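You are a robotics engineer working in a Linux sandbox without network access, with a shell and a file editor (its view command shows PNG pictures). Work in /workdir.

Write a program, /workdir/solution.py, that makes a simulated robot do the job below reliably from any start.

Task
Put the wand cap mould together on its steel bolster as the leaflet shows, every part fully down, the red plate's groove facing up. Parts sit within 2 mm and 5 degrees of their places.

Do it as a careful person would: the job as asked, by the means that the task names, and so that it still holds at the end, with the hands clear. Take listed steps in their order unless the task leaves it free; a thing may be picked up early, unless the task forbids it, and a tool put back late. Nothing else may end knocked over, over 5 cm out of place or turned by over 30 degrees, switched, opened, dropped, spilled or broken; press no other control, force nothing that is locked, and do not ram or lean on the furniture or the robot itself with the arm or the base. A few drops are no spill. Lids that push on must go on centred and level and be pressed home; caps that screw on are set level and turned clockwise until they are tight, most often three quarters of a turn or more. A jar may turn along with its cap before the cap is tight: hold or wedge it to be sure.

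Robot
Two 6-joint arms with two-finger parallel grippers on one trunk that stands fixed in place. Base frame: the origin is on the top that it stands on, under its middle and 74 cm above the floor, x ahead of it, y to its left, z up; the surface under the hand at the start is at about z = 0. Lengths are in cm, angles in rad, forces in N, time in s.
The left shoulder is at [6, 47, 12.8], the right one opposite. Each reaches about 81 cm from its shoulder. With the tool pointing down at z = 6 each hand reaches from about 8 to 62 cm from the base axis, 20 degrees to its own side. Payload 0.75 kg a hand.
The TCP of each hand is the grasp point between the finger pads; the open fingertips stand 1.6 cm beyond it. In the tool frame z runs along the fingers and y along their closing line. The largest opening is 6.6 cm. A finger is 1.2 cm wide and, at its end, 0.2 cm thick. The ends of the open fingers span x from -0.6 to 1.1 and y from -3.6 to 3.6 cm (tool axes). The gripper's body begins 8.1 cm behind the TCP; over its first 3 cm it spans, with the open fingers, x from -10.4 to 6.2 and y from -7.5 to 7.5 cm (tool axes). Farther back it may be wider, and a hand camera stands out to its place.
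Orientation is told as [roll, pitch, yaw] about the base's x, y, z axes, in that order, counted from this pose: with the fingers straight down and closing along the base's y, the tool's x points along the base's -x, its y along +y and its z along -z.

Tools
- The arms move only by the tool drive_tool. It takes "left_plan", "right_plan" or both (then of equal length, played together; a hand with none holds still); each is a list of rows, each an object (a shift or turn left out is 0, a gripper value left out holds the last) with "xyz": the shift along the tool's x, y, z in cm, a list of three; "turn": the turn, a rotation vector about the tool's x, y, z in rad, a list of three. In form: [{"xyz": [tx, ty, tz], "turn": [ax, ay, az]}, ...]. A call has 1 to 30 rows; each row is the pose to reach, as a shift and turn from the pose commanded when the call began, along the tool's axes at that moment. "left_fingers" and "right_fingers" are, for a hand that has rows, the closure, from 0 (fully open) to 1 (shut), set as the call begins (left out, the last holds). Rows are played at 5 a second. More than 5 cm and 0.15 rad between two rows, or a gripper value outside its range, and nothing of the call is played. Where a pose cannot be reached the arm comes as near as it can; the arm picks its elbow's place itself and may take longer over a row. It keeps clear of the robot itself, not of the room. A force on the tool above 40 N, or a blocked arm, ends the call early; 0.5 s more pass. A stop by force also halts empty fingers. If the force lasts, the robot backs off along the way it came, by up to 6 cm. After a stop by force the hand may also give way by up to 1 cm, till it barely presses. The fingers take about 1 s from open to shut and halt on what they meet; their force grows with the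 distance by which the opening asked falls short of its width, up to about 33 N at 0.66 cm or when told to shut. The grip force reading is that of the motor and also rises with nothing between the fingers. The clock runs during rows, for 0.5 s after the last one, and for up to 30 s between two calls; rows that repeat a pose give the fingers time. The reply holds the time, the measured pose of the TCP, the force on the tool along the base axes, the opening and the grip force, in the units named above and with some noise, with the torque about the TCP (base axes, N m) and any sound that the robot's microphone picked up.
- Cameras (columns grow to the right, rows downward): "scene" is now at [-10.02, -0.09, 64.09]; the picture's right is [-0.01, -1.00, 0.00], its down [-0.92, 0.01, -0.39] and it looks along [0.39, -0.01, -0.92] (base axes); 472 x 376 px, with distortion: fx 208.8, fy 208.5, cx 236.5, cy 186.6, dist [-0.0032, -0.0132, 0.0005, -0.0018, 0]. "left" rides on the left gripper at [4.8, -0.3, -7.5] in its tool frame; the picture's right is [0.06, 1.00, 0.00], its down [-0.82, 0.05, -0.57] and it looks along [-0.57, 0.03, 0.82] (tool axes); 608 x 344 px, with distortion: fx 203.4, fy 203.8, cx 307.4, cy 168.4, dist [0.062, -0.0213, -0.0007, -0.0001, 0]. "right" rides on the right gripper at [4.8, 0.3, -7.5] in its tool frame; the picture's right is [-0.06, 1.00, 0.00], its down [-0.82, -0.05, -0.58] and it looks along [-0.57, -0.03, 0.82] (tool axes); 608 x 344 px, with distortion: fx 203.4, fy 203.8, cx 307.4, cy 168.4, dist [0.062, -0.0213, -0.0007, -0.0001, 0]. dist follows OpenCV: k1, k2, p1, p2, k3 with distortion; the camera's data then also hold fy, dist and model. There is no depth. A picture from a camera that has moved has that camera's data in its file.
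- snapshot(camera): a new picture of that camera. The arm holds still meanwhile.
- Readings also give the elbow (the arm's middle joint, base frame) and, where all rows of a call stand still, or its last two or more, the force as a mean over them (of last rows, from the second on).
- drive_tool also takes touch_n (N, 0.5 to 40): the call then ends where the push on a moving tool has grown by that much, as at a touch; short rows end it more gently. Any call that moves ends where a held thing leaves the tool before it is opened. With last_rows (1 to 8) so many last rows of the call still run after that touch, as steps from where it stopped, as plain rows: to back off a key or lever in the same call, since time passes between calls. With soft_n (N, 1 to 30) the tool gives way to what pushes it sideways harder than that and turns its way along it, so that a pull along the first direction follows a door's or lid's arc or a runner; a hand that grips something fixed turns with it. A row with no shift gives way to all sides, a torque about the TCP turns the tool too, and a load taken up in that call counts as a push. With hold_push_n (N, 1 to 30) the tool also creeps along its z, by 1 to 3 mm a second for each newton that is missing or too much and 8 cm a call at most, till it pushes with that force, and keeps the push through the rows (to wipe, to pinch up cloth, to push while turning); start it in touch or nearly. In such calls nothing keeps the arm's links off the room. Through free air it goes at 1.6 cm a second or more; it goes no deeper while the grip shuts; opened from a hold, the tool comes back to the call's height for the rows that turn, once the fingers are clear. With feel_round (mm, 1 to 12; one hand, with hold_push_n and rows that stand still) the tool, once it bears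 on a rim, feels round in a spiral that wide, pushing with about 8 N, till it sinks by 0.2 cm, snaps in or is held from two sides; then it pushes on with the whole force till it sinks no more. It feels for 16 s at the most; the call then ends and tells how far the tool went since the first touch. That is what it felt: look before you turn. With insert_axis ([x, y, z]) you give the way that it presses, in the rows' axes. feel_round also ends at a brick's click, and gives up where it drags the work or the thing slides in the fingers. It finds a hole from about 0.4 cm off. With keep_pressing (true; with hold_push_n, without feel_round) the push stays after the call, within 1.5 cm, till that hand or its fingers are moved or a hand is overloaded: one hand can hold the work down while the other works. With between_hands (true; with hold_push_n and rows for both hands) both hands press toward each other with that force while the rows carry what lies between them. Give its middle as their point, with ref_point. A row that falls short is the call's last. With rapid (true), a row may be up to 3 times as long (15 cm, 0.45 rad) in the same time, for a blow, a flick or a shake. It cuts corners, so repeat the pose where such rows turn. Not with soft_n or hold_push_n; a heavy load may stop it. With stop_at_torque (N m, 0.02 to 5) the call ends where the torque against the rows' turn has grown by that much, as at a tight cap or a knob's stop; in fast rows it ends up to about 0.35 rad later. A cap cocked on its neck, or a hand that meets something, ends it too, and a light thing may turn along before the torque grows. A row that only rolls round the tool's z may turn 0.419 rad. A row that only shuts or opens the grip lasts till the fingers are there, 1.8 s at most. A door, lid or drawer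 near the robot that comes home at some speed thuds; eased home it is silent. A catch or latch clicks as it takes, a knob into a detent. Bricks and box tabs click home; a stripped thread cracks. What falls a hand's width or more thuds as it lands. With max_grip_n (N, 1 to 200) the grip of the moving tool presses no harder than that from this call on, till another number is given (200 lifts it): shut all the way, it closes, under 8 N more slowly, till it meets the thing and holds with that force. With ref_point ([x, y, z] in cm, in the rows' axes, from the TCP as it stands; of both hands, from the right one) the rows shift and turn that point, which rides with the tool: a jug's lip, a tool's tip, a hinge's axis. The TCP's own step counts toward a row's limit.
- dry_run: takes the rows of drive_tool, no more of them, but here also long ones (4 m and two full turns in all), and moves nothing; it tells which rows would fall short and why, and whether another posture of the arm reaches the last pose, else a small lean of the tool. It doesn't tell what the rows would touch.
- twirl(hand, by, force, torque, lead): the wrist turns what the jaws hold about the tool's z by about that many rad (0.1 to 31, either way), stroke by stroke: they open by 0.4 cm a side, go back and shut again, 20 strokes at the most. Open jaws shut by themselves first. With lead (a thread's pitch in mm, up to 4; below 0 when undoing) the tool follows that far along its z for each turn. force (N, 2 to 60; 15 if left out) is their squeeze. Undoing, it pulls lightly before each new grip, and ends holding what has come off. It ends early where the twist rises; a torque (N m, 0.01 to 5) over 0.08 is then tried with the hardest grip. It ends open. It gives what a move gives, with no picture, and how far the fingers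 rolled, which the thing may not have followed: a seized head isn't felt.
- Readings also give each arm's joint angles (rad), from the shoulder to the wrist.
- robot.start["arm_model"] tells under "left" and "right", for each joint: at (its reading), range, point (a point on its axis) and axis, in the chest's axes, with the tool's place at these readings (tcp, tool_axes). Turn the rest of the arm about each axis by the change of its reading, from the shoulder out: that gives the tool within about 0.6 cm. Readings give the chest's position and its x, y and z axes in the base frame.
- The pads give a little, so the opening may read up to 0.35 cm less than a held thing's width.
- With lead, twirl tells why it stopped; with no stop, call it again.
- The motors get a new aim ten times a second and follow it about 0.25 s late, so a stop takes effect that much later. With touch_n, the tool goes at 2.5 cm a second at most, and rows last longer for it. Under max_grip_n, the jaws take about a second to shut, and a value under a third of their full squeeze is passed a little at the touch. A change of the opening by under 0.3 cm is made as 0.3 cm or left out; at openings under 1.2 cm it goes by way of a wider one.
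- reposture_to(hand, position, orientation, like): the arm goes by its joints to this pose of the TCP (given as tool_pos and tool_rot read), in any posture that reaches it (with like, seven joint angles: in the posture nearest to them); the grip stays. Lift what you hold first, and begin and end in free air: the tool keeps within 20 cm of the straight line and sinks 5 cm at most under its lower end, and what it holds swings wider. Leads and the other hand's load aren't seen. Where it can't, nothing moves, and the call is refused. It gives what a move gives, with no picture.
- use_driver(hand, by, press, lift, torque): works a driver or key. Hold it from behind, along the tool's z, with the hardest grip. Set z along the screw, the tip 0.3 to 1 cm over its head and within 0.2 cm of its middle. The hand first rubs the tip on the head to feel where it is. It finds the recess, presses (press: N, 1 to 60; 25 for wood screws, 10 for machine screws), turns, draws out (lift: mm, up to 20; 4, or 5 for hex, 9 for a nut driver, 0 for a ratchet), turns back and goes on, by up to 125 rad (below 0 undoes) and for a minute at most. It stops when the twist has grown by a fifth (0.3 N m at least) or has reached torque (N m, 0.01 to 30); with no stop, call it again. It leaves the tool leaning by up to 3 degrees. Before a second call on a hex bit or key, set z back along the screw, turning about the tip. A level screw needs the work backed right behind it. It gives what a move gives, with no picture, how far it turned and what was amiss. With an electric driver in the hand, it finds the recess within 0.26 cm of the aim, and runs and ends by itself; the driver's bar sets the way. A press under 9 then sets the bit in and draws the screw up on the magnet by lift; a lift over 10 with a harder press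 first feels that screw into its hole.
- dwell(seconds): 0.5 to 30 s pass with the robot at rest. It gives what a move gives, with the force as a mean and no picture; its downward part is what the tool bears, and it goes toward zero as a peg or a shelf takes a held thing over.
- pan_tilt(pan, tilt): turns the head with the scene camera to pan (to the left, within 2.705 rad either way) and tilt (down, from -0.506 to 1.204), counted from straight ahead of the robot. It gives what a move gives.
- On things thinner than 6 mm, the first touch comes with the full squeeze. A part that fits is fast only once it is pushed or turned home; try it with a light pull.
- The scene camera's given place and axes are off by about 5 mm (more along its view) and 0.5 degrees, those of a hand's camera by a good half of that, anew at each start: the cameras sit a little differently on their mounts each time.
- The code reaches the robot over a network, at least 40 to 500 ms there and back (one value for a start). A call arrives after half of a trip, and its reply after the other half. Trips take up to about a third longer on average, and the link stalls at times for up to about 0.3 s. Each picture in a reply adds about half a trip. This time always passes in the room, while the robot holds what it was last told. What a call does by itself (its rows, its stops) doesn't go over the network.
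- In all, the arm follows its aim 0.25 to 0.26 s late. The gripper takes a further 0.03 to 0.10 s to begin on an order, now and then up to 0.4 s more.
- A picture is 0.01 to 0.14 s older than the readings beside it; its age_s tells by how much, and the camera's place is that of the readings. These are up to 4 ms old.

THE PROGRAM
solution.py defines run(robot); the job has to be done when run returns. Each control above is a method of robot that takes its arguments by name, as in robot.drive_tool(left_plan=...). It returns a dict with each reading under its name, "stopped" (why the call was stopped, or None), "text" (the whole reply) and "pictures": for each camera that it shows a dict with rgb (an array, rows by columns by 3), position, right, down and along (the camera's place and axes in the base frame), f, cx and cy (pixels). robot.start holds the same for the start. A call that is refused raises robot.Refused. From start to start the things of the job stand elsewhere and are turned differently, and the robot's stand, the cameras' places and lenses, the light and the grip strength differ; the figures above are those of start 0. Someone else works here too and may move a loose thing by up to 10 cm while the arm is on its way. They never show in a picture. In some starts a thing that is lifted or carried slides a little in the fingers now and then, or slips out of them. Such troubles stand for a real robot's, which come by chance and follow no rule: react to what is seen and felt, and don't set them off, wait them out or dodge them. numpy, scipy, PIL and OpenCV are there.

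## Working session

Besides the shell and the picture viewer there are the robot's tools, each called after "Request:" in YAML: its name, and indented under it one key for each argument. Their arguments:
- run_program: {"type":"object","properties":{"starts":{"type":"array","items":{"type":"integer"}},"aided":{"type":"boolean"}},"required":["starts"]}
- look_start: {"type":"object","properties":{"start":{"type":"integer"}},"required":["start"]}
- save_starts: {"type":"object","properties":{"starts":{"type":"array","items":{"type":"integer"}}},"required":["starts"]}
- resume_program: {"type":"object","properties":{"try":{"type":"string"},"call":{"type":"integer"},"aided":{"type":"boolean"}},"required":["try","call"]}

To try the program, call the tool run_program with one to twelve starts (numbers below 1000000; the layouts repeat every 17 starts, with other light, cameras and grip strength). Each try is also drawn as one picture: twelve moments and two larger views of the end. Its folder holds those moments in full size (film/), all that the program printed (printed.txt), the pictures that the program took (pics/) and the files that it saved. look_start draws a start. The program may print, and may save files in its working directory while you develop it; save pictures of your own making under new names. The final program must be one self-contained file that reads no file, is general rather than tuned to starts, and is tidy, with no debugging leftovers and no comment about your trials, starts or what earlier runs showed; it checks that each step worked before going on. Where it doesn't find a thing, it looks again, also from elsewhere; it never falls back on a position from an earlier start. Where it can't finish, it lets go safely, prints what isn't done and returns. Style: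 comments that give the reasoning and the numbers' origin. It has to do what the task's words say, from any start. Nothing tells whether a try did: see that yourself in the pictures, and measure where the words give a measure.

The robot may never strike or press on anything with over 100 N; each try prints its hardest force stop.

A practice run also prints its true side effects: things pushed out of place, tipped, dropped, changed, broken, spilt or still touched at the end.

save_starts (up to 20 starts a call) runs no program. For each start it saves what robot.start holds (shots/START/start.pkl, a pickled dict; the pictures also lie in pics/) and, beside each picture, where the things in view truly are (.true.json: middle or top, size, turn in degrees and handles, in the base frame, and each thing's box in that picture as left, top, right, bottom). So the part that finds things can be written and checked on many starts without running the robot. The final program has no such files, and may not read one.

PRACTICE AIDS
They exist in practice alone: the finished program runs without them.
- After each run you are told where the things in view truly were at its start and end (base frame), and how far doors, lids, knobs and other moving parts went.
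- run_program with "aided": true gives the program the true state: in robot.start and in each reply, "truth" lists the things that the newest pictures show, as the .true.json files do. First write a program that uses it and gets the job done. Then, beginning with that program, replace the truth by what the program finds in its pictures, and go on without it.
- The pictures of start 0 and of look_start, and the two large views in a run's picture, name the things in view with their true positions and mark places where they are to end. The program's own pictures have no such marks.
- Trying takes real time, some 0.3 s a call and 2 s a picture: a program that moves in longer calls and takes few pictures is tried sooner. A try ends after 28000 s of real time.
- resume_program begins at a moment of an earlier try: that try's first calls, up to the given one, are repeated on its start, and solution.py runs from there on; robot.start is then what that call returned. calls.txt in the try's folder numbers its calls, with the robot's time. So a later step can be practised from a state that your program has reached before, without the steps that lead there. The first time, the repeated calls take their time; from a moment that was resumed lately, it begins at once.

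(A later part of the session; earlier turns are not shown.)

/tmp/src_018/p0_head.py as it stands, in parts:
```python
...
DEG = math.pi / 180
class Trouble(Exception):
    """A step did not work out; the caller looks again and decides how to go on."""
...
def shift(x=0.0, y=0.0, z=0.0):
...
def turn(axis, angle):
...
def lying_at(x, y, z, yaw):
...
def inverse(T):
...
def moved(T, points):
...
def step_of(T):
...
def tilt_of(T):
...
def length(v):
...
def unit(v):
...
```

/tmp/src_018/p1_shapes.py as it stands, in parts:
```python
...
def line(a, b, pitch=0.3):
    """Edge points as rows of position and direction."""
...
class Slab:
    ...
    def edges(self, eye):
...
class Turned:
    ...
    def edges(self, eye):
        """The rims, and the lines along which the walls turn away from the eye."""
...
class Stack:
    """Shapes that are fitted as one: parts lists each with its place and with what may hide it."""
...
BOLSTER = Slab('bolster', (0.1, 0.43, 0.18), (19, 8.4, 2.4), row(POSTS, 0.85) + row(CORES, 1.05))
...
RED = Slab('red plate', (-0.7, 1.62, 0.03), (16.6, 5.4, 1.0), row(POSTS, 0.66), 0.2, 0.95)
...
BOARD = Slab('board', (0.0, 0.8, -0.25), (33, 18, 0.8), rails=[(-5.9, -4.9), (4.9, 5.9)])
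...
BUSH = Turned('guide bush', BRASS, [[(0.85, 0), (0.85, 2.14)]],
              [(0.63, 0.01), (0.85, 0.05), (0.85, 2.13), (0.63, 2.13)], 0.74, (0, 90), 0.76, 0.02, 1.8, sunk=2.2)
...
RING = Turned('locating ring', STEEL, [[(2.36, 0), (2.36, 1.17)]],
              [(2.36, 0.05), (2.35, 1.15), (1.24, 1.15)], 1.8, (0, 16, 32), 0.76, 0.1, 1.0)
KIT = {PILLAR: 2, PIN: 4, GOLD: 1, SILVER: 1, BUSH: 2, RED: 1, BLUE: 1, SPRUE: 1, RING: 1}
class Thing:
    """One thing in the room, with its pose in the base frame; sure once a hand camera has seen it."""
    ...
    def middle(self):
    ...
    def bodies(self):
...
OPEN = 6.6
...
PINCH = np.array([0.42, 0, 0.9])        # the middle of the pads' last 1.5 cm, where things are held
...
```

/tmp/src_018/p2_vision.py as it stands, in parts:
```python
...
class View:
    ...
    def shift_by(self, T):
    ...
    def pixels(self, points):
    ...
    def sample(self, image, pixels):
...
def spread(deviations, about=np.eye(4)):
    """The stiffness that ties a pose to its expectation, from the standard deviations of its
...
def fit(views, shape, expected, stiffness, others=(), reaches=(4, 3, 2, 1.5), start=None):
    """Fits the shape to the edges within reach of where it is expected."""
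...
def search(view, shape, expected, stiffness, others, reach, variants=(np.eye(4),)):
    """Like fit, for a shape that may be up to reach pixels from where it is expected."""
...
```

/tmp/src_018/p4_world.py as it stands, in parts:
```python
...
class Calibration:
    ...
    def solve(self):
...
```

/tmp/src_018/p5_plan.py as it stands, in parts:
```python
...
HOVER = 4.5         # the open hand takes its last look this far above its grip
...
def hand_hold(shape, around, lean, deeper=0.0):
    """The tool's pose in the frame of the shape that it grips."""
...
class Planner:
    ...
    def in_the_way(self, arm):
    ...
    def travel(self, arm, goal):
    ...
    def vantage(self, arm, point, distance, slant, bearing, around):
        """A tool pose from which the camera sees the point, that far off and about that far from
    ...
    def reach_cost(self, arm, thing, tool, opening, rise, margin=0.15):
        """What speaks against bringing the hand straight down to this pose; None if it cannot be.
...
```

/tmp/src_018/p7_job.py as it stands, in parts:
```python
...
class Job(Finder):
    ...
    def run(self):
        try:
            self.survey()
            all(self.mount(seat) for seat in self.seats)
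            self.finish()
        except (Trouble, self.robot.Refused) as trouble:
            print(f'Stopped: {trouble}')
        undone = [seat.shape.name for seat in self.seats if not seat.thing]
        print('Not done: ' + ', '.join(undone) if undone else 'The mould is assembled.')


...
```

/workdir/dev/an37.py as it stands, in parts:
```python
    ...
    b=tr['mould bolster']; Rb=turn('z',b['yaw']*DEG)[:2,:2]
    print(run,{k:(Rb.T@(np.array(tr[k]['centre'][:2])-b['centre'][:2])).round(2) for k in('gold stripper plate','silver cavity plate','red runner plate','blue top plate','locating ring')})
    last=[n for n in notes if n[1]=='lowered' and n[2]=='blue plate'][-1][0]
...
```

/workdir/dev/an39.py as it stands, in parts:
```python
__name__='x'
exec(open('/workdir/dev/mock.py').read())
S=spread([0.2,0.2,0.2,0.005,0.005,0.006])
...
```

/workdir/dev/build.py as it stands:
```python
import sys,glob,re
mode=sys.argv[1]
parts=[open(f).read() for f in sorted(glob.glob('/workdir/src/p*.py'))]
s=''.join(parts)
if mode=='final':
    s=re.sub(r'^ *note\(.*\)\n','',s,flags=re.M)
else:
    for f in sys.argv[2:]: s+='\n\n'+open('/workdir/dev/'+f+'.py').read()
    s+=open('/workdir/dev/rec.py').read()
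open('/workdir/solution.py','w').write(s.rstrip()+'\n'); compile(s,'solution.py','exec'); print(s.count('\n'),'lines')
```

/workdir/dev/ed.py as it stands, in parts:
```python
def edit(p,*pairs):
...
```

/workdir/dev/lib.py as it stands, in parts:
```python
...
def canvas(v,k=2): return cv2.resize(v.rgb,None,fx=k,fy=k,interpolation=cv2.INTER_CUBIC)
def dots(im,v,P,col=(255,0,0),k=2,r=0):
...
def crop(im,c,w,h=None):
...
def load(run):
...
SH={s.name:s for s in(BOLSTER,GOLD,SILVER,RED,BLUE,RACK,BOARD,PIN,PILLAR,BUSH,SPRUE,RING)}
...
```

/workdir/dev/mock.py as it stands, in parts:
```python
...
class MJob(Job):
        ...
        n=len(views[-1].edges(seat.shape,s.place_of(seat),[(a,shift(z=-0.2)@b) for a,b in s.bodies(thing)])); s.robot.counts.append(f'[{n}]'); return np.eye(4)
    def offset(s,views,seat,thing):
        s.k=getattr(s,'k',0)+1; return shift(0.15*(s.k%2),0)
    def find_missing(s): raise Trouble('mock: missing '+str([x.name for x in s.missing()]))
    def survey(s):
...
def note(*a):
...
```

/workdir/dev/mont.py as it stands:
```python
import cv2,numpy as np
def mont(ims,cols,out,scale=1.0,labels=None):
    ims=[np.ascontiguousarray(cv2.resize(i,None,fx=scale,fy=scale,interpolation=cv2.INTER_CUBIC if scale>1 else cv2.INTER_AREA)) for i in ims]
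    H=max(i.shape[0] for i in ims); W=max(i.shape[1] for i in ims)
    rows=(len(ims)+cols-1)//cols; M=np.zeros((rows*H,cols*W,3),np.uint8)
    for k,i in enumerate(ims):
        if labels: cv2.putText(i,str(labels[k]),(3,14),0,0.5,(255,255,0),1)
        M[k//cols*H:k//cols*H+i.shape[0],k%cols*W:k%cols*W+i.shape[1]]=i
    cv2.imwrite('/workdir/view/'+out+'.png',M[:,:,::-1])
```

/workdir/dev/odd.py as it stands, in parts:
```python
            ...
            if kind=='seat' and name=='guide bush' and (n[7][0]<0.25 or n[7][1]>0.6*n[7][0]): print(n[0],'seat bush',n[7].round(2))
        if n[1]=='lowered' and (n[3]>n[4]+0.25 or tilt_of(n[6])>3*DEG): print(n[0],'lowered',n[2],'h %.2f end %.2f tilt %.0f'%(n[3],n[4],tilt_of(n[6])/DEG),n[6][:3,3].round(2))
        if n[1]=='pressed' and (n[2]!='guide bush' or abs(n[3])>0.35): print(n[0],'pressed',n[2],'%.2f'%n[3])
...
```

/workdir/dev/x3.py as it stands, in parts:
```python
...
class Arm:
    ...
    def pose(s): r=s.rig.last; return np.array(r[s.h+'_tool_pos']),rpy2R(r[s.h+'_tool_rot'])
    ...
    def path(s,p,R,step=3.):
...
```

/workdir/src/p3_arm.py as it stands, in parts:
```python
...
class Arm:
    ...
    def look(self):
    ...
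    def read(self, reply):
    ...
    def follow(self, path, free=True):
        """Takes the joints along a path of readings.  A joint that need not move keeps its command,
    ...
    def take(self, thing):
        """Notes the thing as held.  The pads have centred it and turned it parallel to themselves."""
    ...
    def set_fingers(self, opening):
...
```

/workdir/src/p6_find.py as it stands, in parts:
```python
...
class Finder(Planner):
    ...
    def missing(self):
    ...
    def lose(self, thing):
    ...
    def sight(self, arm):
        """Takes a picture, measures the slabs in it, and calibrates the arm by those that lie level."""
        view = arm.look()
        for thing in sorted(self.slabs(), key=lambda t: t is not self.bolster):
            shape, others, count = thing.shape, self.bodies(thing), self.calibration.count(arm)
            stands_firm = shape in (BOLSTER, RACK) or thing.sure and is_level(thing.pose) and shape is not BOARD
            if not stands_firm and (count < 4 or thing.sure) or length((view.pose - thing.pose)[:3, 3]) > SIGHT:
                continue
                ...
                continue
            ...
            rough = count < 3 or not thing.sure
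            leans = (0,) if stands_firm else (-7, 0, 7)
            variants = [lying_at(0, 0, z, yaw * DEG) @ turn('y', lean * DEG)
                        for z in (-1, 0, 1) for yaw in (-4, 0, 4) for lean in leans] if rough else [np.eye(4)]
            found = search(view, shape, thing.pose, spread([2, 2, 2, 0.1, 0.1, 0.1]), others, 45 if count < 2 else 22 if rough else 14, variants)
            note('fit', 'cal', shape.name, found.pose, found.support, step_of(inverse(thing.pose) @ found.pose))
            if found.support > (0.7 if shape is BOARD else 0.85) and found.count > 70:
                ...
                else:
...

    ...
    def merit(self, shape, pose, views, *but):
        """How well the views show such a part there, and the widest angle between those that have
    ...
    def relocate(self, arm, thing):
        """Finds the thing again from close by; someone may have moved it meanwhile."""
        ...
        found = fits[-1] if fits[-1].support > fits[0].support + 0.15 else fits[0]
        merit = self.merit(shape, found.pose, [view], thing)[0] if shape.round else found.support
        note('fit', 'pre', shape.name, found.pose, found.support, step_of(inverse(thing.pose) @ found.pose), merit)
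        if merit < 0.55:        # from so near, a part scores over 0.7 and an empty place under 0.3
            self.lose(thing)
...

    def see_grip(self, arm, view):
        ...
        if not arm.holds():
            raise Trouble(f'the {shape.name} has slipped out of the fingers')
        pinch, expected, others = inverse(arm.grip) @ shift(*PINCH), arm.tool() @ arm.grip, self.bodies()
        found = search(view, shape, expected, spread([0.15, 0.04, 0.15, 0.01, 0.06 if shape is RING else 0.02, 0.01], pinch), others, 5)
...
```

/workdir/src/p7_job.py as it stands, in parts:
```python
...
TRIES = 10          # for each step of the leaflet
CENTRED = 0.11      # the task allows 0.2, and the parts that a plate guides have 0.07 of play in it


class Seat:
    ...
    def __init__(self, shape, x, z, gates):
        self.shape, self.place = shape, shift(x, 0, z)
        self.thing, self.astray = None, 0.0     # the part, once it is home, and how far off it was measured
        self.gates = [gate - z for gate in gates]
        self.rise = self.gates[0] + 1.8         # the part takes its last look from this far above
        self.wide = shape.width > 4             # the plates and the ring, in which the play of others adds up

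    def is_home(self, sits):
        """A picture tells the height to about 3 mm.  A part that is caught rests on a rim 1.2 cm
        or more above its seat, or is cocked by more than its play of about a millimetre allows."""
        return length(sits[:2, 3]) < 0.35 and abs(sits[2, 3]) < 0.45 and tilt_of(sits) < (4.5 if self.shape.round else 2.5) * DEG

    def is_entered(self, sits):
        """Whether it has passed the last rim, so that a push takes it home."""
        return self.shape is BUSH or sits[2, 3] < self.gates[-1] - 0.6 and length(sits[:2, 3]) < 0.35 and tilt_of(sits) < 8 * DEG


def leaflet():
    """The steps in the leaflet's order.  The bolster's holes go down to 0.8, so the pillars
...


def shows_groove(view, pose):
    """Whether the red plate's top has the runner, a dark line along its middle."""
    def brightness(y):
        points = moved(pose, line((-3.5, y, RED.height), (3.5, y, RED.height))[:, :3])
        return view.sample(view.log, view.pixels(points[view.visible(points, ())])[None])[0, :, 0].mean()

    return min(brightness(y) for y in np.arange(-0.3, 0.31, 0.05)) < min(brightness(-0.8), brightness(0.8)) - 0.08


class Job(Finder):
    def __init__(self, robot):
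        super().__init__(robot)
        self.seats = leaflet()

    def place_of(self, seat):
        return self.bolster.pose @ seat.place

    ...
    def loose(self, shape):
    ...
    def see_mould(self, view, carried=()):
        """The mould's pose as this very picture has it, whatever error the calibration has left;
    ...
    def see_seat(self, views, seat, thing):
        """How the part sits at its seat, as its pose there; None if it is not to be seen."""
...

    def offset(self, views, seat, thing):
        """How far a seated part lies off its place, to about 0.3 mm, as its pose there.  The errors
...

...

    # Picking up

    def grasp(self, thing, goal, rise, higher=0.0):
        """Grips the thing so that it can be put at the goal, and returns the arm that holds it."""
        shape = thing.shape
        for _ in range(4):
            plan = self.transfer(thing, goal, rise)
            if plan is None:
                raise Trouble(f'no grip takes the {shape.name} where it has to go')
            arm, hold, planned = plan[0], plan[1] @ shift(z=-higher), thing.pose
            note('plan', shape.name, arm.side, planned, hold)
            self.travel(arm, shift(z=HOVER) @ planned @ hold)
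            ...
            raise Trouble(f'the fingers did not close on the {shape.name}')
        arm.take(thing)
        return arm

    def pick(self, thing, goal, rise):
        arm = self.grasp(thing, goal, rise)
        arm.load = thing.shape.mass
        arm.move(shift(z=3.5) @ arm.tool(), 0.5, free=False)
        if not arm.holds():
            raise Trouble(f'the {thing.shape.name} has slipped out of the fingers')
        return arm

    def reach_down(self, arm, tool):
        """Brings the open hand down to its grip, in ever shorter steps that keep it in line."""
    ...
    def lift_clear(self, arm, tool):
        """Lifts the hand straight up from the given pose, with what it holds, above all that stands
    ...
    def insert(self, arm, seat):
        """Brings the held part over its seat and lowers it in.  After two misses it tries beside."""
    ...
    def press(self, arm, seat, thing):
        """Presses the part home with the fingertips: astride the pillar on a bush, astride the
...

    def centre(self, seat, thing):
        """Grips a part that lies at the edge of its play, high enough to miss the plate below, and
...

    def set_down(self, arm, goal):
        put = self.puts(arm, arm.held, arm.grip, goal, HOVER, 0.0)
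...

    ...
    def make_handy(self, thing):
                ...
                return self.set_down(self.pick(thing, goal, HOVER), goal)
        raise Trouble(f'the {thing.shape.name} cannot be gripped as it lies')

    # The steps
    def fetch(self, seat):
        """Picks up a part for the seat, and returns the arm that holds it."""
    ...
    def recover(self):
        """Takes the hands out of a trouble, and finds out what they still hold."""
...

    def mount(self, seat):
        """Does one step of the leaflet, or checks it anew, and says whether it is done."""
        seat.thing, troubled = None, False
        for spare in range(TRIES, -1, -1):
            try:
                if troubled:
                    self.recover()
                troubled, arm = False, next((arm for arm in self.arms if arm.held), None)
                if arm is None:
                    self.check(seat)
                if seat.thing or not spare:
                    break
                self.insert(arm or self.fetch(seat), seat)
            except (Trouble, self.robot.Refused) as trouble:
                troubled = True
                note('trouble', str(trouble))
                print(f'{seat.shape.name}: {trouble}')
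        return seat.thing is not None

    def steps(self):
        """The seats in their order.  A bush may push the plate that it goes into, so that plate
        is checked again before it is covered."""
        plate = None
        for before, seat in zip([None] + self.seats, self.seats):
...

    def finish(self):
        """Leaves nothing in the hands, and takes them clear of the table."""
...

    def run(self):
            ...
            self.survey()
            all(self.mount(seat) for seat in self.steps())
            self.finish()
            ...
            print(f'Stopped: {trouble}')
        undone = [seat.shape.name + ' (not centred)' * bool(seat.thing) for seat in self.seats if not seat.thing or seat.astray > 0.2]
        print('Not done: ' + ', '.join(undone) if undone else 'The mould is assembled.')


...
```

```bash
cd /workdir && cp -r src /tmp/src_019 && cat dev/ed.py && cat > /tmp/e1.py <<'E'
exec(open('/workdir/dev/ed.py').read())
edit('/workdir/src/p6_find.py',
("""            found = search(view, shape, thing.pose, spread([2, 2, 2, 0.1, 0.1, 0.1]), others, 45 if count < 2 else 22 if rough else 14, variants)
""","""            # Too little of the board's outline shows to tell its height and tilt, but it lies on the mat.
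            stiffness = spread([2, 2, 0.1, 0.004, 0.004, 0.1] if shape is BOARD else [2, 2, 2, 0.1, 0.1, 0.1])
            found = search(view, shape, thing.pose, stiffness, others, 45 if count < 2 else 22 if rough else 14, variants)
"""),
("""            leans = (0,) if stands_firm else (-7, 0, 7)
            variants = [lying_at(0, 0, z, yaw * DEG) @ turn('y', lean * DEG)
                        for z in (-1, 0, 1) for yaw in (-4, 0, 4) for lean in leans] if rough else [np.eye(4)]
""","""            leans = (-7, 0, 7) if shape in KIT and not stands_firm else (0,)
            heights = (0,) if shape is BOARD else (-1, 0, 1)
            variants = [lying_at(0, 0, z, yaw * DEG) @ turn('y', lean * DEG)
                        for z in heights for yaw in (-4, 0, 4) for lean in leans] if rough else [np.eye(4)]
"""))
edit('/workdir/src/p7_job.py',
("""CENTRED = 0.11      # the task allows 0.2, and the parts that a plate guides have 0.07 of play in it
""","""PUSHES = 6          # for centring the top parts
CENTRED = 0.14      # the task's 0.2, less twice the error of measuring it
"""),
("""        self.thing, self.astray = None, 0.0     # the part, once it is home, and how far off it was measured
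""","""        self.thing = None                       # the part, once it is home
"""),
("""        self.wide = shape.width > 4             # the plates and the ring, in which the play of others adds up
""","""        self.wide = shape.width > 4             # the plates and the ring
"""),
(("    def is_home(self, sits):","def leaflet():"),'''    def is_home(self, sits):
        """A picture tells the height to about 3 mm.  A part that is caught rests on a rim 1.2 cm
        or more above its seat, or is cocked: a plate by 4 degrees or more, the ring by 16."""
        return length(sits[:2, 3]) < 0.35 and abs(sits[2, 3]) < 0.45 and tilt_of(sits) < (10 if self.shape.round else 2.5) * DEG

    def is_entered(self, sits):
        """Whether it has passed the last rim, so that a push takes it home."""
        return self.shape is BUSH or sits[2, 3] < self.gates[-1] - 0.6 and length(sits[:2, 3]) < 0.35 and tilt_of(sits) < 10 * DEG


'''),
(("def shows_groove(view, pose):","class Job(Finder):"),'''def shows_groove(view, pose):
    """Whether the red plate's top has the runner: a line along its middle, which is a tenth or
    more darker than the faces beside it."""
    def brightness(y):
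        points = moved(pose, line((-3.5, y, RED.height), (3.5, y, RED.height))[:, :3])
        return view.sample(view.log, view.pixels(points)[None])[0, :, 0]

    return min(np.median(brightness(y) - (brightness(y - 0.5) + brightness(y + 0.5)) / 2) for y in np.arange(-0.3, 0.31, 0.05)) < -0.04


'''),
("""        self.seats = leaflet()
""","""        self.seats = leaflet()
        self.astray = math.inf      # how far the top parts were last measured to be off the middle
"""),
(("    def offset(self, views, seat, thing):","    # Picking up"),'''    def look_round(self, seat):
        """Yields views of the seat from up to three sides, each put right by the mould that it
        shows.  Wide parts are first looked at from both ends."""
        arm, top, seen = max(self.arms, key=self.in_the_way), moved(self.place_of(seat), (0, 0, seat.shape.height)), False
        across = self.bolster.pose[:2, 1] * -np.sign(self.bolster.pose[0, 1])
        along = across[::-1] * (arm.mirror, -arm.mirror)
        around = np.vstack([moved(self.bolster.pose, BOLSTER.outer)] + [top] * 12)
        for bearing in (along, -along, across) if seat.wide else (across, -across, along):
            self.travel(arm, self.vantage(arm, top, 19 if seat.wide else 14, 33 * DEG, bearing, around))
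            view = arm.look()
            mould = self.see_mould(view)
            if mould is not None:
                view.shift_by(self.bolster.pose @ inverse(mould))
                seen = True
                yield view
        if not seen:
            self.bolster.sure = False
            raise Trouble('the mould is not where it was')

    def inspect(self, seat, thing):
        """How the part sits at its seat, or None.  It takes more views while it does not seem home."""
        views = []
        for view in self.look_round(seat):
            views.append(view)
            sits = self.see_seat(views, seat, thing)
            if sits is not None and seat.is_home(sits) and len(views) > seat.wide:
                break
        return sits

    def check(self, seat):
        """Sees whether a part that was last known to be at the seat is home, and presses it down if
        need be.  Else the part is noted as it stands, or as missing."""
        near = [thing for thing in self.loose(seat.shape) if length((thing.pose - self.place_of(seat))[:2, 3]) < 3]
        if not near and seat.shape in self.missing() and self.last_seen is not None:
            if length((self.last_seen - self.place_of(seat)[:3, 3])[:2]) < 3:       # it may have fallen in
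                near, self.last_seen = [Thing(seat.shape, self.place_of(seat))], None
                self.things += near
        if not near:
            return
        thing = near[0]
        for spare in (2, 1, 0):
            sits = self.inspect(seat, thing)
            if sits is None:
                return self.lose(thing)
            if seat.is_home(sits):
                seat.thing, thing.pose = thing, self.place_of(seat)
                return
            thing.pose = self.place_of(seat) @ sits
            if not spare or not seat.is_entered(sits):
                return
            self.press(max(self.arms, key=self.in_the_way), seat, thing)

    def offsets(self, views, seats):
        """How far these seated parts lie off their places, along the base's x and y, to about 0.3 mm.
        The errors of the cameras are solved for along with them, by the bolster."""
        parts = [(seat.thing, seat.place) for seat in seats] + [(self.bolster, np.eye(4))]
        play, errors = np.array([0.3, 0.3, 0.03]), [0.2] * 3 + [0.005] * 3
        H = np.diag(np.concatenate([errors] * len(views) + [play] * len(seats) + [0.001 * play]) ** -2)
        g, first = np.zeros(len(H)), 6 * len(views)
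        for (k, view), (n, (part, place)) in itertools.product(enumerate(views), enumerate(parts)):
            found = fit([view], Stack([(part.shape, place)]), self.bolster.pose, spread(errors), self.bodies(part))
            J = np.eye(6, len(H), 6 * k)
            J[[0, 1, 5], first + 3 * n + np.arange(3)] = 1
            H += J.T @ found.information @ J
            g += J.T @ (found.information + spread(errors)) @ step_of(inverse(self.bolster.pose) @ found.pose)
        return np.linalg.solve(H, g)[first:-3].reshape(-1, 3)[:, :2] @ self.bolster.pose[:2, :2].T

'''),
(("    def grasp(self, thing, goal, rise, higher=0.0):","        shape = thing.shape\n        for _ in range(4):"),'''    def pick(self, thing, goal, rise):
        """Lifts the thing in a grip by which it can be put at the goal, and returns the arm that holds it."""
'''),
("""                raise Trouble(f'no grip takes the {shape.name} where it has to go')
            arm, hold, planned = plan[0], plan[1] @ shift(z=-higher), thing.pose
""","""                raise Trouble(f'no grip takes the {shape.name} where it has to go')
            (arm, hold), planned = plan, thing.pose
"""),
("""        arm.take(thing)
        return arm

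    def pick(self, thing, goal, rise):
        arm = self.grasp(thing, goal, rise)
        arm.load = thing.shape.mass
""","""        arm.take(thing)
        arm.load = shape.mass
"""),
("""            raise Trouble(f'the {thing.shape.name} has slipped out of the fingers')
        return arm""","""            raise Trouble(f'the {shape.name} has slipped out of the fingers')
        return arm"""),
(("    def centre(self, seat, thing):","    def set_down(self, arm, goal):"),'''    def centre(self):
        """Pins and pillars keep the lower plates within 0.16 of the middle.  But the plays of the top
        plate, the sprue bush and the ring add up to more than the task allows.  So the plate and the
        ring are measured, and the ring is pushed back: ever farther, while the plate does not follow."""
        top, ring = self.seats[-3], self.seats[-1]
        for pushes in range(PUSHES + 1):
            plate_off, ring_off = self.offsets(list(itertools.islice(self.look_round(ring), 2)), [top, ring])
            note('offset', 'ring', np.r_[ring_off, plate_off])
            self.astray = max(length(plate_off), length(ring_off))
            if self.astray < CENTRED + 0.005 * pushes or pushes == PUSHES:
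                return
            drag = 0.5 * (1 + pushes) if length(plate_off) > CENTRED else 0.3
            self.push(ring.thing, -ring_off - drag * plate_off)
            ring.thing.pose = self.place_of(ring)

    def push(self, ring, way):
        """Moves the seated ring by that much.  The joints stick and jump by as much, so the hand
        stands still, a little beyond the goal, and one closing finger does the pushing."""
        distance, heading, options = min(length(way), 0.55), unit(way), []
        for arm, side, lean in itertools.product(self.arms, (-90, 90), (8, -4, 20, -15)):
            hold = hand_hold(RING, math.atan2(way[1], way[0]) + side * DEG, lean * DEG)
            hold = shift(*heading * min(distance + 0.25, 0.6), 0.15) @ hold
            cost = self.reach_cost(arm, ring, shift(*ring.pose[:3, 3]) @ hold, OPEN, HOVER)
            if cost is not None:
                options.append((cost + abs(lean - 8) / 40 - 0.3 * self.in_the_way(arm), arm, hold))
        if not options:
            raise Trouble('the hand cannot get at the ring to centre it')
        arm, hold = min(options, key=lambda option: option[0])[1:]
        self.travel(arm, shift(*ring.pose[:3, 3] + (0, 0, HOVER)) @ hold)
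        self.relocate(arm, ring)
        self.reach_down(arm, shift(*ring.pose[:3, 3]) @ hold)
        self.relocate(arm, ring)
        tool = arm.tool()
        beyond = (moved(tool, PINCH) - moved(ring.pose, (0, 0, RING.height)))[:2] @ heading - distance
        arm.set_fingers(RING.width + 2 * max(beyond, 0))
        note('pushed', way, beyond, arm.opening, (arm.tool() - tool)[:3, 3])
        arm.set_fingers(OPEN)
        self.lift_clear(arm, tool)

'''),
("""        raise Trouble(f'the {thing.shape.name} cannot be gripped as it lies')
""","""        # Something may have been seen wrongly, so all that lies loose round it is looked for anew.
        near = [other for shape in KIT for other in self.loose(shape) if length(other.middle() - thing.middle()) < 10]
        for other in sorted(near, key=lambda other: other is thing):
            self.lose(other)
        raise Trouble(f'the {thing.shape.name} cannot be gripped as it lies')
"""),
(("    def mount(self, seat):","    def finish(self):"),'''    def mount(self, seat):
        """Does one step of the leaflet, and says whether it is done."""
        troubled = False
        for spare in range(TRIES, -1, -1):
            try:
                if troubled:
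                    self.recover()
                seat.thing, troubled = None, False
                arm = next((arm for arm in self.arms if arm.held), None)
                if arm is None:
                    self.check(seat)
                if seat.thing and seat.shape is RING:
                    self.centre()
                if seat.thing or not spare:
                    break
                self.insert(arm or self.fetch(seat), seat)
            except (Trouble, self.robot.Refused) as trouble:
                troubled = True
                note('trouble', str(trouble))
                print(f'{seat.shape.name}: {trouble}')
        return seat.thing is not None

'''),
("for seat in self.steps())","for seat in self.seats)"),
("""        undone = [seat.shape.name + ' (not centred)' * bool(seat.thing) for seat in self.seats if not seat.thing or seat.astray > 0.2]
""","""        undone = [seat.shape.name for seat in self.seats if not seat.thing] or ['centring the top parts'] * (self.astray > 0.2)
"""))
E
python /tmp/e1.py && grep -n "def is_home" -A12 src/p7_job.py | head -30 && grep -n "def pick" -A6 src/p7_job.py
```

```text
def edit(p,*pairs):
    s=open(p).read()
    for a,b in pairs:
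        if isinstance(a,tuple):
            i=s.index(a[0]); j=s.index(a[1],i) if a[1] else len(s); s=s[:i]+b+s[j:]
        else:
            assert s.count(a)==1,(p,a,s.count(a)); s=s.replace(a,b)
    open(p,'w').write(s)
22:    def is_home(self, sits):
23-        """A picture tells the height to about 3 mm.  A part that is caught rests on a rim 1.2 cm
24-        or more above its seat, or is cocked: a plate by 4 degrees or more, the ring by 16."""
25-        return length(sits[:2, 3]) < 0.35 and abs(sits[2, 3]) < 0.45 and tilt_of(sits) < (10 if self.shape.round else 2.5) * DEG
26-
27-    def is_entered(self, sits):
28-        """Whether it has passed the last rim, so that a push takes it home."""
29-        return self.shape is BUSH or sits[2, 3] < self.gates[-1] - 0.6 and length(sits[:2, 3]) < 0.35 and tilt_of(sits) < 10 * DEG
30-
31-
32-def leaflet():
33-    """The steps in the leaflet's order.  The bolster's holes go down to 0.8, so the pillars
34-    end at 7.8 and the pins at 5.3; the plates' tops follow from their thicknesses."""
215:    def pick(self, thing, goal, rise):
216-        """Lifts the thing in a grip by which it can be put at the goal, and returns the arm that holds it."""
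217-        shape = thing.shape
218-        for _ in range(4):
219-            plan = self.transfer(thing, goal, rise)
220-            if plan is None:
221-                raise Trouble(f'no grip takes the {shape.name} where it has to go')
```

```bash
cd /workdir && cat > dev/an43.py <<'E'
exec(open('/workdir/dev/lib.py').read())
import collections
M=collections.defaultdict(list)
for d in sorted(glob.glob('/workdir/runs/01[6-9]*')):
    if not os.path.exists(d+'/log.pkl'): continue
    log,notes=load(d); V=views(log,notes); out=[]; first=True
    for k,n in enumerate(notes):
        if n[1]=='plan': first=True
        if n[1]=='fit' and n[2]=='pre':
            if len(n)>7: M[n[3]].append(round(float(n[7]),2))
            if n[3]=='red plate' and first and n[4][2,3]<4:
                v=V[n[0]]
                def c(pose,y0):
                    def b(y):
                        return v.sample(v.log, v.pixels(moved(pose, line((-3.5, y+y0, 1), (3.5, y+y0, 1))[:, :3]))[None])[0, :, 0]
                    return min(np.median(b(y) - (b(y - 0.5) + b(y + 0.5)) / 2) for y in np.arange(-0.3, 0.31, 0.05))
                out.append('%.3f (%.3f %.3f)'%(c(n[4],0),c(n[4],1.4),c(n[4],-1.4)))
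            first=False
    print(os.path.basename(d),*out)
for k,v in M.items(): print(k,len(v),sorted(v)[:14])
E
OMP_NUM_THREADS=1 python dev/an43.py
```

```text
016_start22
016_start24
016_start26
016_start28
016_start29
016_start30
017_start34 -0.133 (-0.003 -0.002)
017_start35
017_start39
017_start41 -0.150 (-0.005 -0.000)
017_start44 -0.142 (-0.001 -0.004)
017_start46
018_start34 -0.151 (-0.001 -0.001)
018_start35 -0.123 (-0.002 -0.002)
018_start39 -0.142 (-0.001 -0.000)
018_start41 -0.152 (-0.002 -0.000)
018_start44 -0.126 (-0.002 -0.003)
018_start46 -0.169 (-0.004 -0.002)
019_start36 -0.173 (-0.008 -0.004)
019_start37 -0.153 (0.001 -0.002) -0.127 (-0.002 -0.002)
019_start38 -0.149 (-0.005 -0.004)
019_start40
019_start42 -0.131 (-0.001 -0.003) -0.141 (-0.002 -0.005)
019_start43 -0.158 (-0.003 -0.004)
019_start45 -0.128 (-0.004 -0.010)
019_start47 -0.104 (-0.001 -0.001)
019_start48
019_start49 -0.128 (-0.002 -0.003) -0.134 (-0.002 -0.005) -0.138 (-0.004 -0.004)
019_start50 -0.138 (-0.005 -0.002)
guide pillar 102 [0.83, 0.84, 0.86, 0.86, 0.87, 0.88, 0.9, 0.92, 0.93, 0.93, 0.94, 0.94, 0.94, 0.94]
core pin 198 [0.43, 0.52, 0.56, 0.58, 0.65, 0.72, 0.73, 0.73, 0.74, 0.76, 0.76, 0.77, 0.77, 0.78]
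gold plate 40 [0.62, 0.71, 0.73, 0.74, 0.74, 0.75, 0.75, 0.75, 0.76, 0.76, 0.82, 0.86, 0.86, 0.87]
silver plate 95 [0.54, 0.57, 0.58, 0.59, 0.61, 0.66, 0.67, 0.67, 0.68, 0.68, 0.68, 0.7, 0.71, 0.71]
guide bush 84 [0.48, 0.55, 0.78, 0.83, 0.84, 0.84, 0.85, 0.85, 0.85, 0.85, 0.86, 0.86, 0.86, 0.86]
red plate 70 [0.76, 0.78, 0.81, 0.82, 0.82, 0.83, 0.85, 0.91, 0.92, 0.93, 0.93, 0.94, 0.94, 0.94]
blue plate 82 [0.63, 0.72, 0.73, 0.75, 0.78, 0.8, 0.8, 0.81, 0.85, 0.85, 0.86, 0.87, 0.87, 0.88]
sprue bush 45 [0.55, 0.58, 0.59, 0.59, 0.63, 0.73, 0.74, 0.74, 0.77, 0.81, 0.82, 0.85, 0.85, 0.85]
locating ring 72 [0.27, 0.6, 0.66, 0.67, 0.67, 0.74, 0.75, 0.75, 0.77, 0.8, 0.82, 0.83, 0.84, 0.84]
```

```bash
cd /workdir && cat > dev/an44.py <<'E'
exec(open('/workdir/dev/lib.py').read())
key={'guide pillar':'guide pillar','core pin':'core pin','gold plate':'gold','silver plate':'silver','guide bush':'guide bush','red plate':'red run','blue plate':'blue top','sprue bush':'sprue','locating ring':'locating'}
ims=[];lab=[]
for d in sorted(glob.glob('/workdir/runs/01[6-9]*')):
    if not os.path.exists(d+'/log.pkl'): continue
    log,notes=load(d); V=None
    for k,n in enumerate(notes):
        if n[1]=='fit' and n[2]=='pre' and len(n)>7 and n[7]<0.64:
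            V=V or views(log,notes); v=V[n[0]]; sh=SH[n[3]]; mid=moved(n[4],(0,0,sh.height/2))
            T=[t for t in v.truth or () if t['name'].startswith(key[n[3]])]
            t=min(T,key=lambda t:length(t['centre']-mid),default=None)
            print(len(ims),os.path.basename(d),n[0],n[3],'sup %.2f merit %.2f'%(n[5],n[7]),'tilt %.0f'%(tilt_of(n[4])/DEG),mid.round(1),t and (t['centre'],t.get('tilt')))
            im=canvas(v,2); e=v.edges(sh,n[4],[]); dots(im,v,moved(n[4],e[:,:3]),(255,0,0),2,1)
            ims.append(crop(im,v.pixels(mid)*2,380,380)); lab.append(str(len(lab)))
mont(ims,5,'a',0.8,lab)
E
OMP_NUM_THREADS=1 python dev/an44.py
```

```text
0 017_start34 685 sprue bush sup 0.34 merit 0.55 tilt 0 [ 16.2 -32.7   1.3] ([15.9, -32.6, 1.4], 180)
1 017_start34 724 sprue bush sup 0.34 merit 0.63 tilt 0 [ 15.2 -33.2   1.3] ([15.9, -32.6, 1.4], 180)
2 017_start34 744 sprue bush sup 0.28 merit 0.59 tilt 0 [ 15.1 -33.2   1.3] ([15.8, -32.5, 1.4], 180)
3 017_start34 764 sprue bush sup 0.32 merit 0.58 tilt 0 [ 15.3 -32.9   1.3] ([15.8, -32.5, 1.4], 180)
4 017_start34 783 sprue bush sup 0.28 merit 0.59 tilt 0 [ 15.3 -32.8   1.3] ([15.8, -32.5, 1.4], 180)
5 017_start35 404 silver plate sup 0.76 merit 0.61 tilt 0 [33.9 19.5  2.7] ([34.0, 19.2, 2.7], 0)
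6 017_start35 497 guide bush sup 0.59 merit 0.55 tilt 0 [28.1 10.1  5.4] ([28.0, 9.5, 5.2], 2)
7 017_start35 504 guide bush sup 0.73 merit 0.48 tilt 0 [28.1 10.   5.4] ([28.0, 9.5, 5.2], 2)
8 017_start39 999 silver plate sup 0.73 merit 0.58 tilt 0 [34.1 19.3  2.6] ([34.8, 18.9, 2.7], 0)
9 017_start41 368 gold plate sup 0.77 merit 0.62 tilt 0 [34.3 31.4  2. ] ([34.8, 31.0, 2.1], 0)
10 017_start41 417 silver plate sup 0.72 merit 0.57 tilt 1 [34.6 14.5  2.7] ([34.8, 14.0, 2.7], 0)
11 017_start41 579 blue plate sup 0.78 merit 0.63 tilt 1 [34.5 22.9  2.2] ([34.8, 22.5, 2.3], 0)
12 017_start44 376 silver plate sup 0.74 merit 0.59 tilt 0 [34.6 18.8  2.7] ([34.8, 19.0, 2.7], 0)
13 018_start35 239 core pin sup 0.38 merit 0.43 tilt 95 [39.6 23.   1.7] ([28.5, 6.6, 3.1], 0)
14 018_start44 679 locating ring sup 0.17 merit 0.27 tilt 1 [ 29.  -18.5   1.7] ([31.4, -25.3, 2.0], 0)
15 018_start46 345 core pin sup 0.54 merit 0.52 tilt 95 [ 23.  -47.6   0.9] ([21.5, -48.4, 0.9], 95)
16 018_start46 407 core pin sup 0.47 merit 0.58 tilt 95 [ 23.  -47.6   0.9] ([21.5, -48.4, 0.9], 95)
17 019_start36 381 silver plate sup 0.54 merit 0.54 tilt 4 [31.  19.9  1.8] ([31.9, 19.2, 2.7], 0)
18 019_start38 241 core pin sup 0.67 merit 0.56 tilt 0 [ 22.4 -14.9   2.2] ([22.0, -14.8, 2.3], 0)
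19 019_start49 707 locating ring sup 0.67 merit 0.60 tilt 1 [ 35.6 -37.4   1.8] ([35.2, -37.7, 2.0], 0)
```

View /workdir/view/a.png

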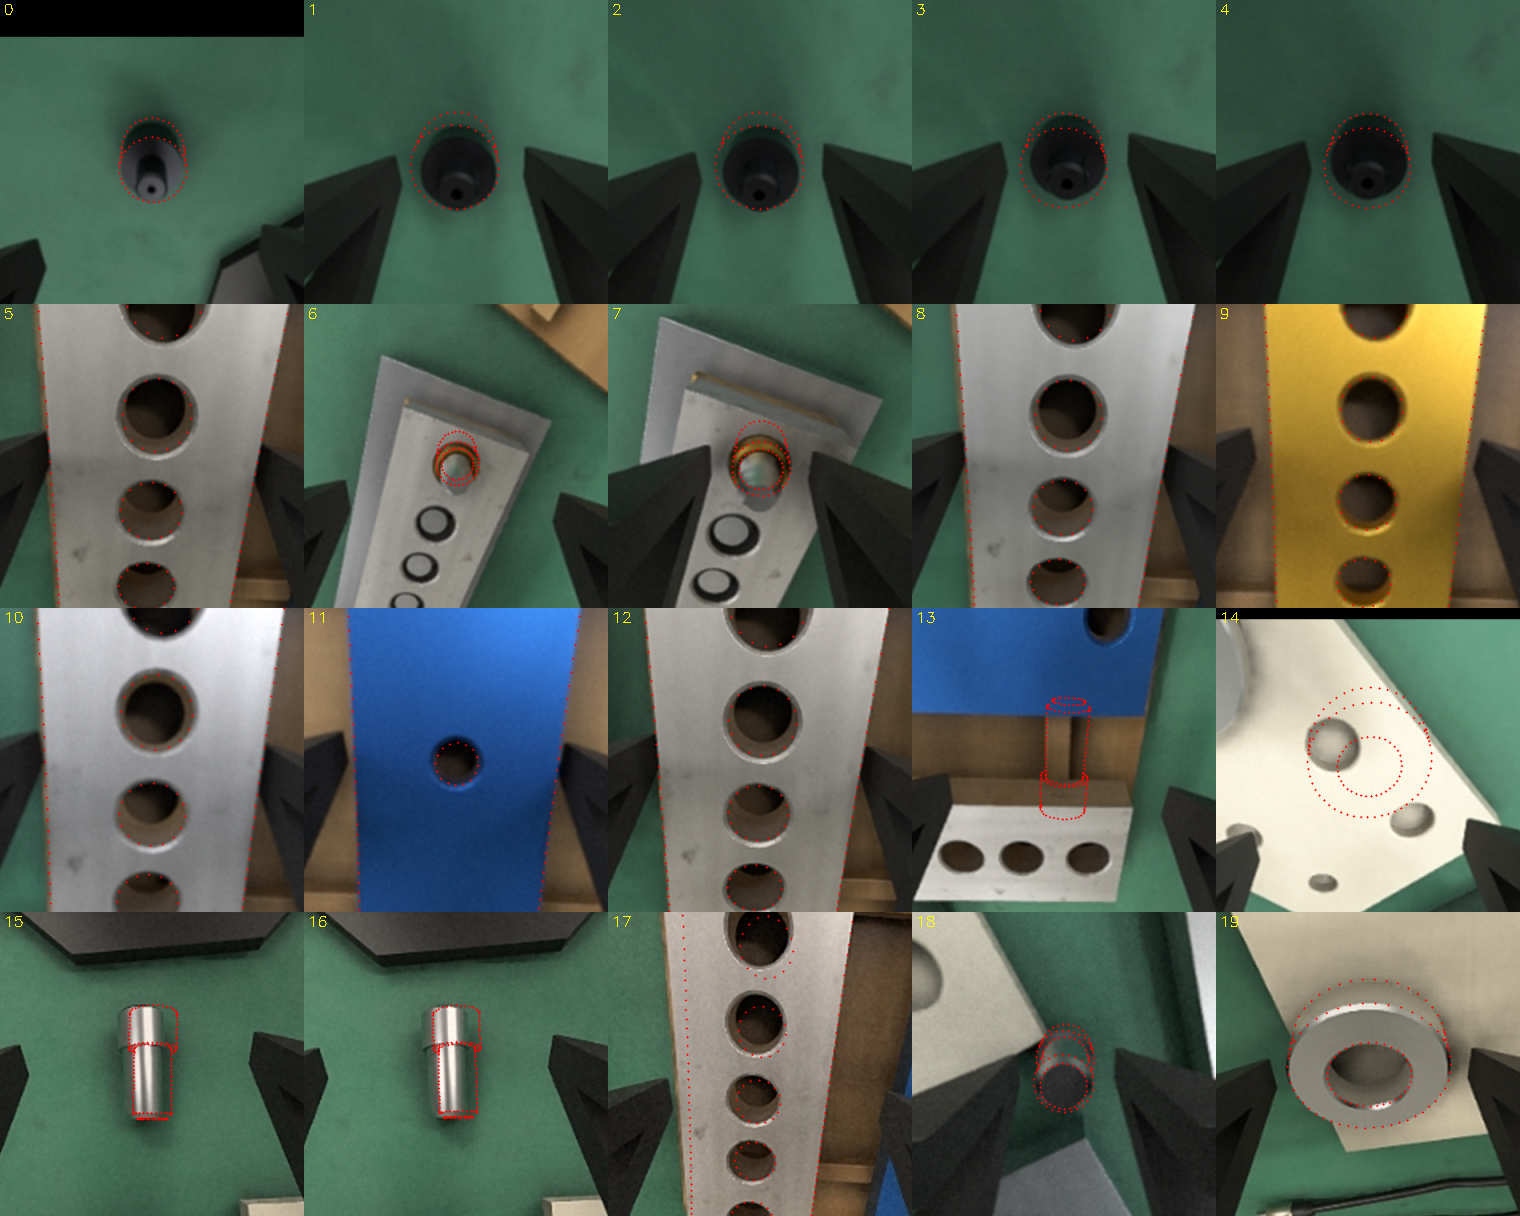

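```bash
cd /workdir && cat > /tmp/e2.py <<'E'
exec(open('/workdir/dev/ed.py').read())
edit('/workdir/src/p6_find.py',
("""        merit = self.merit(shape, found.pose, [view], thing)[0] if shape.round else found.support
""","""        merit = max(found.support, self.merit(shape, found.pose, [view], thing)[0] if shape.round else 0)
"""),
("# from so near, a part scores over 0.7 and an empty place under 0.3","# from so near, a part scores over 0.65 and an empty place under 0.45"))
edit('/workdir/dev/mock.py',
("""    def offset(s,views,seat,thing):
        s.k=getattr(s,'k',0)+1; return shift(0.15*(s.k%2),0)
""","""    def offsets(s,views,seats):
        s.k=getattr(s,'k',0)+1; return np.array([[np.cos(s.k*0.8),np.sin(s.k*0.8)]]*2)*0.2*(s.k<5)
"""))
E
python /tmp/e2.py && cat > dev/exp_push.py <<'E'
_centre = Job.centre
def _more(self):
    _centre(self)
    rng = np.random.default_rng(int(abs(self.bolster.pose[0, 3]) * 1000))
    for k in range(3):
        a = rng.uniform(0, 6.28)
        note('upset', a)
        self.push(self.seats[-1].thing, 0.45 * np.array([math.cos(a), math.sin(a)]))
        self.seats[-1].thing.pose = self.place_of(self.seats[-1])
        _centre(self)
Job.centre = _more
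E
(OMP_NUM_THREADS=1 python dev/mock.py 0 6 > /tmp/m1.txt 2>&1 &  OMP_NUM_THREADS=1 python dev/mock.py 8 14 > /tmp/m2.txt 2>&1; wait); cat /tmp/m1.txt /tmp/m2.txt | cut -c1-330; python dev/build.py dev exp_push
```

```text
The mould is assembled.
0 ok t=1229 calls=540 pics=119 cpu=49 guipi:r35 guipi:r12 corpi:r27 corpi:r20 corpi:r12 corpi:r12 golpl:l12 silpl:r20 guibu:l12 guibu:r12 redpl:l12 blupl:l12 sprbu:r20 locri:r-16 
    108 120 211 [60] 63 164 199 [60] 76 127 159 [110] 108 93 132 [110] 81 69 109 [110] 87 59 131 [112] 78 177 [141] 125 [125] 143 160 [232] 85 [172] 222 144 270 298 [22] 166 147 165 297 [22] 159 159 [146] 128 [110] 127 158 [194] 96 [158] 73 95 109 [65] 73 57 121 [90] 164 [86] 121 164 178 162 178 162 142 175 142 175
The mould is assembled.
6 ok t=1249 calls=540 pics=119 cpu=49 guipi:r27 guipi:r12 corpi:r20 corpi:r12 corpi:r12 corpi:r12 golpl:l12 silpl:l12 guibu:l12 guibu:r12 redpl:l12 blupl:l12 sprbu:r20 locri:r-4 
    135 111 230 [59] 182 89 113 [62] 114 125 162 [110] 95 92 133 [110] 76 70 97 [110] 80 59 132 [112] 104 177 [141] 151 [133] 122 160 [233] 136 [209] 187 213 388 297 [22] 162 266 290 297 [22] 155 159 [146] 138 [125] 145 157 [194] 93 [157] 85 105 113 [65] 100 66 119 [91] 153 [86] 119 153 178 144 178 144 115 168 178 144
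The mould is assembled.
8 ok t=1206 calls=535 pics=119 cpu=53 guipi:r27 guipi:r12 corpi:r20 corpi:r12 corpi:r20 corpi:r27 golpl:l12 silpl:l12 guibu:r27 guibu:r12 redpl:l12 blupl:l12 sprbu:r12 locri:r17 
    122 141 245 [59] 81 180 215 [61] 104 127 161 [110] 106 89 142 [109] 87 73 108 [110] 84 67 131 [112] 94 177 [141] 116 [97] 146 160 [233] 138 [216] 143 180 392 272 [21] 159 146 165 296 [22] 150 99 [146] 128 [110] 127 98 [194] 96 [159] 76 82 113 [66] 76 57 129 [91] 164 [86] 129 164 124 162 124 162 129 164 130 164
The mould is assembled.
14 ok t=1247 calls=542 pics=119 cpu=44 guipi:r27 guipi:r12 corpi:r20 corpi:l12 corpi:r12 corpi:r12 golpl:l12 silpl:l12 guibu:r35 guibu:r12 redpl:l12 blupl:l12 sprbu:r12 locri:r-27 
    123 144 208 [60] 100 183 205 [62] 107 127 162 [110] 100 96 119 [111] 87 72 108 [110] 82 61 131 [112] 103 177 [141] 127 [128] 150 160 [233] 139 [218] 122 135 392 294 [22] 168 149 169 296 [22] 153 159 [146] 130 [111] 142 157 [194] 96 [160] 102 95 67 [63] 81 58 117 [88] 165 [86] 178 134 178 149 178 149 110 175 178 149
2027 lines
```

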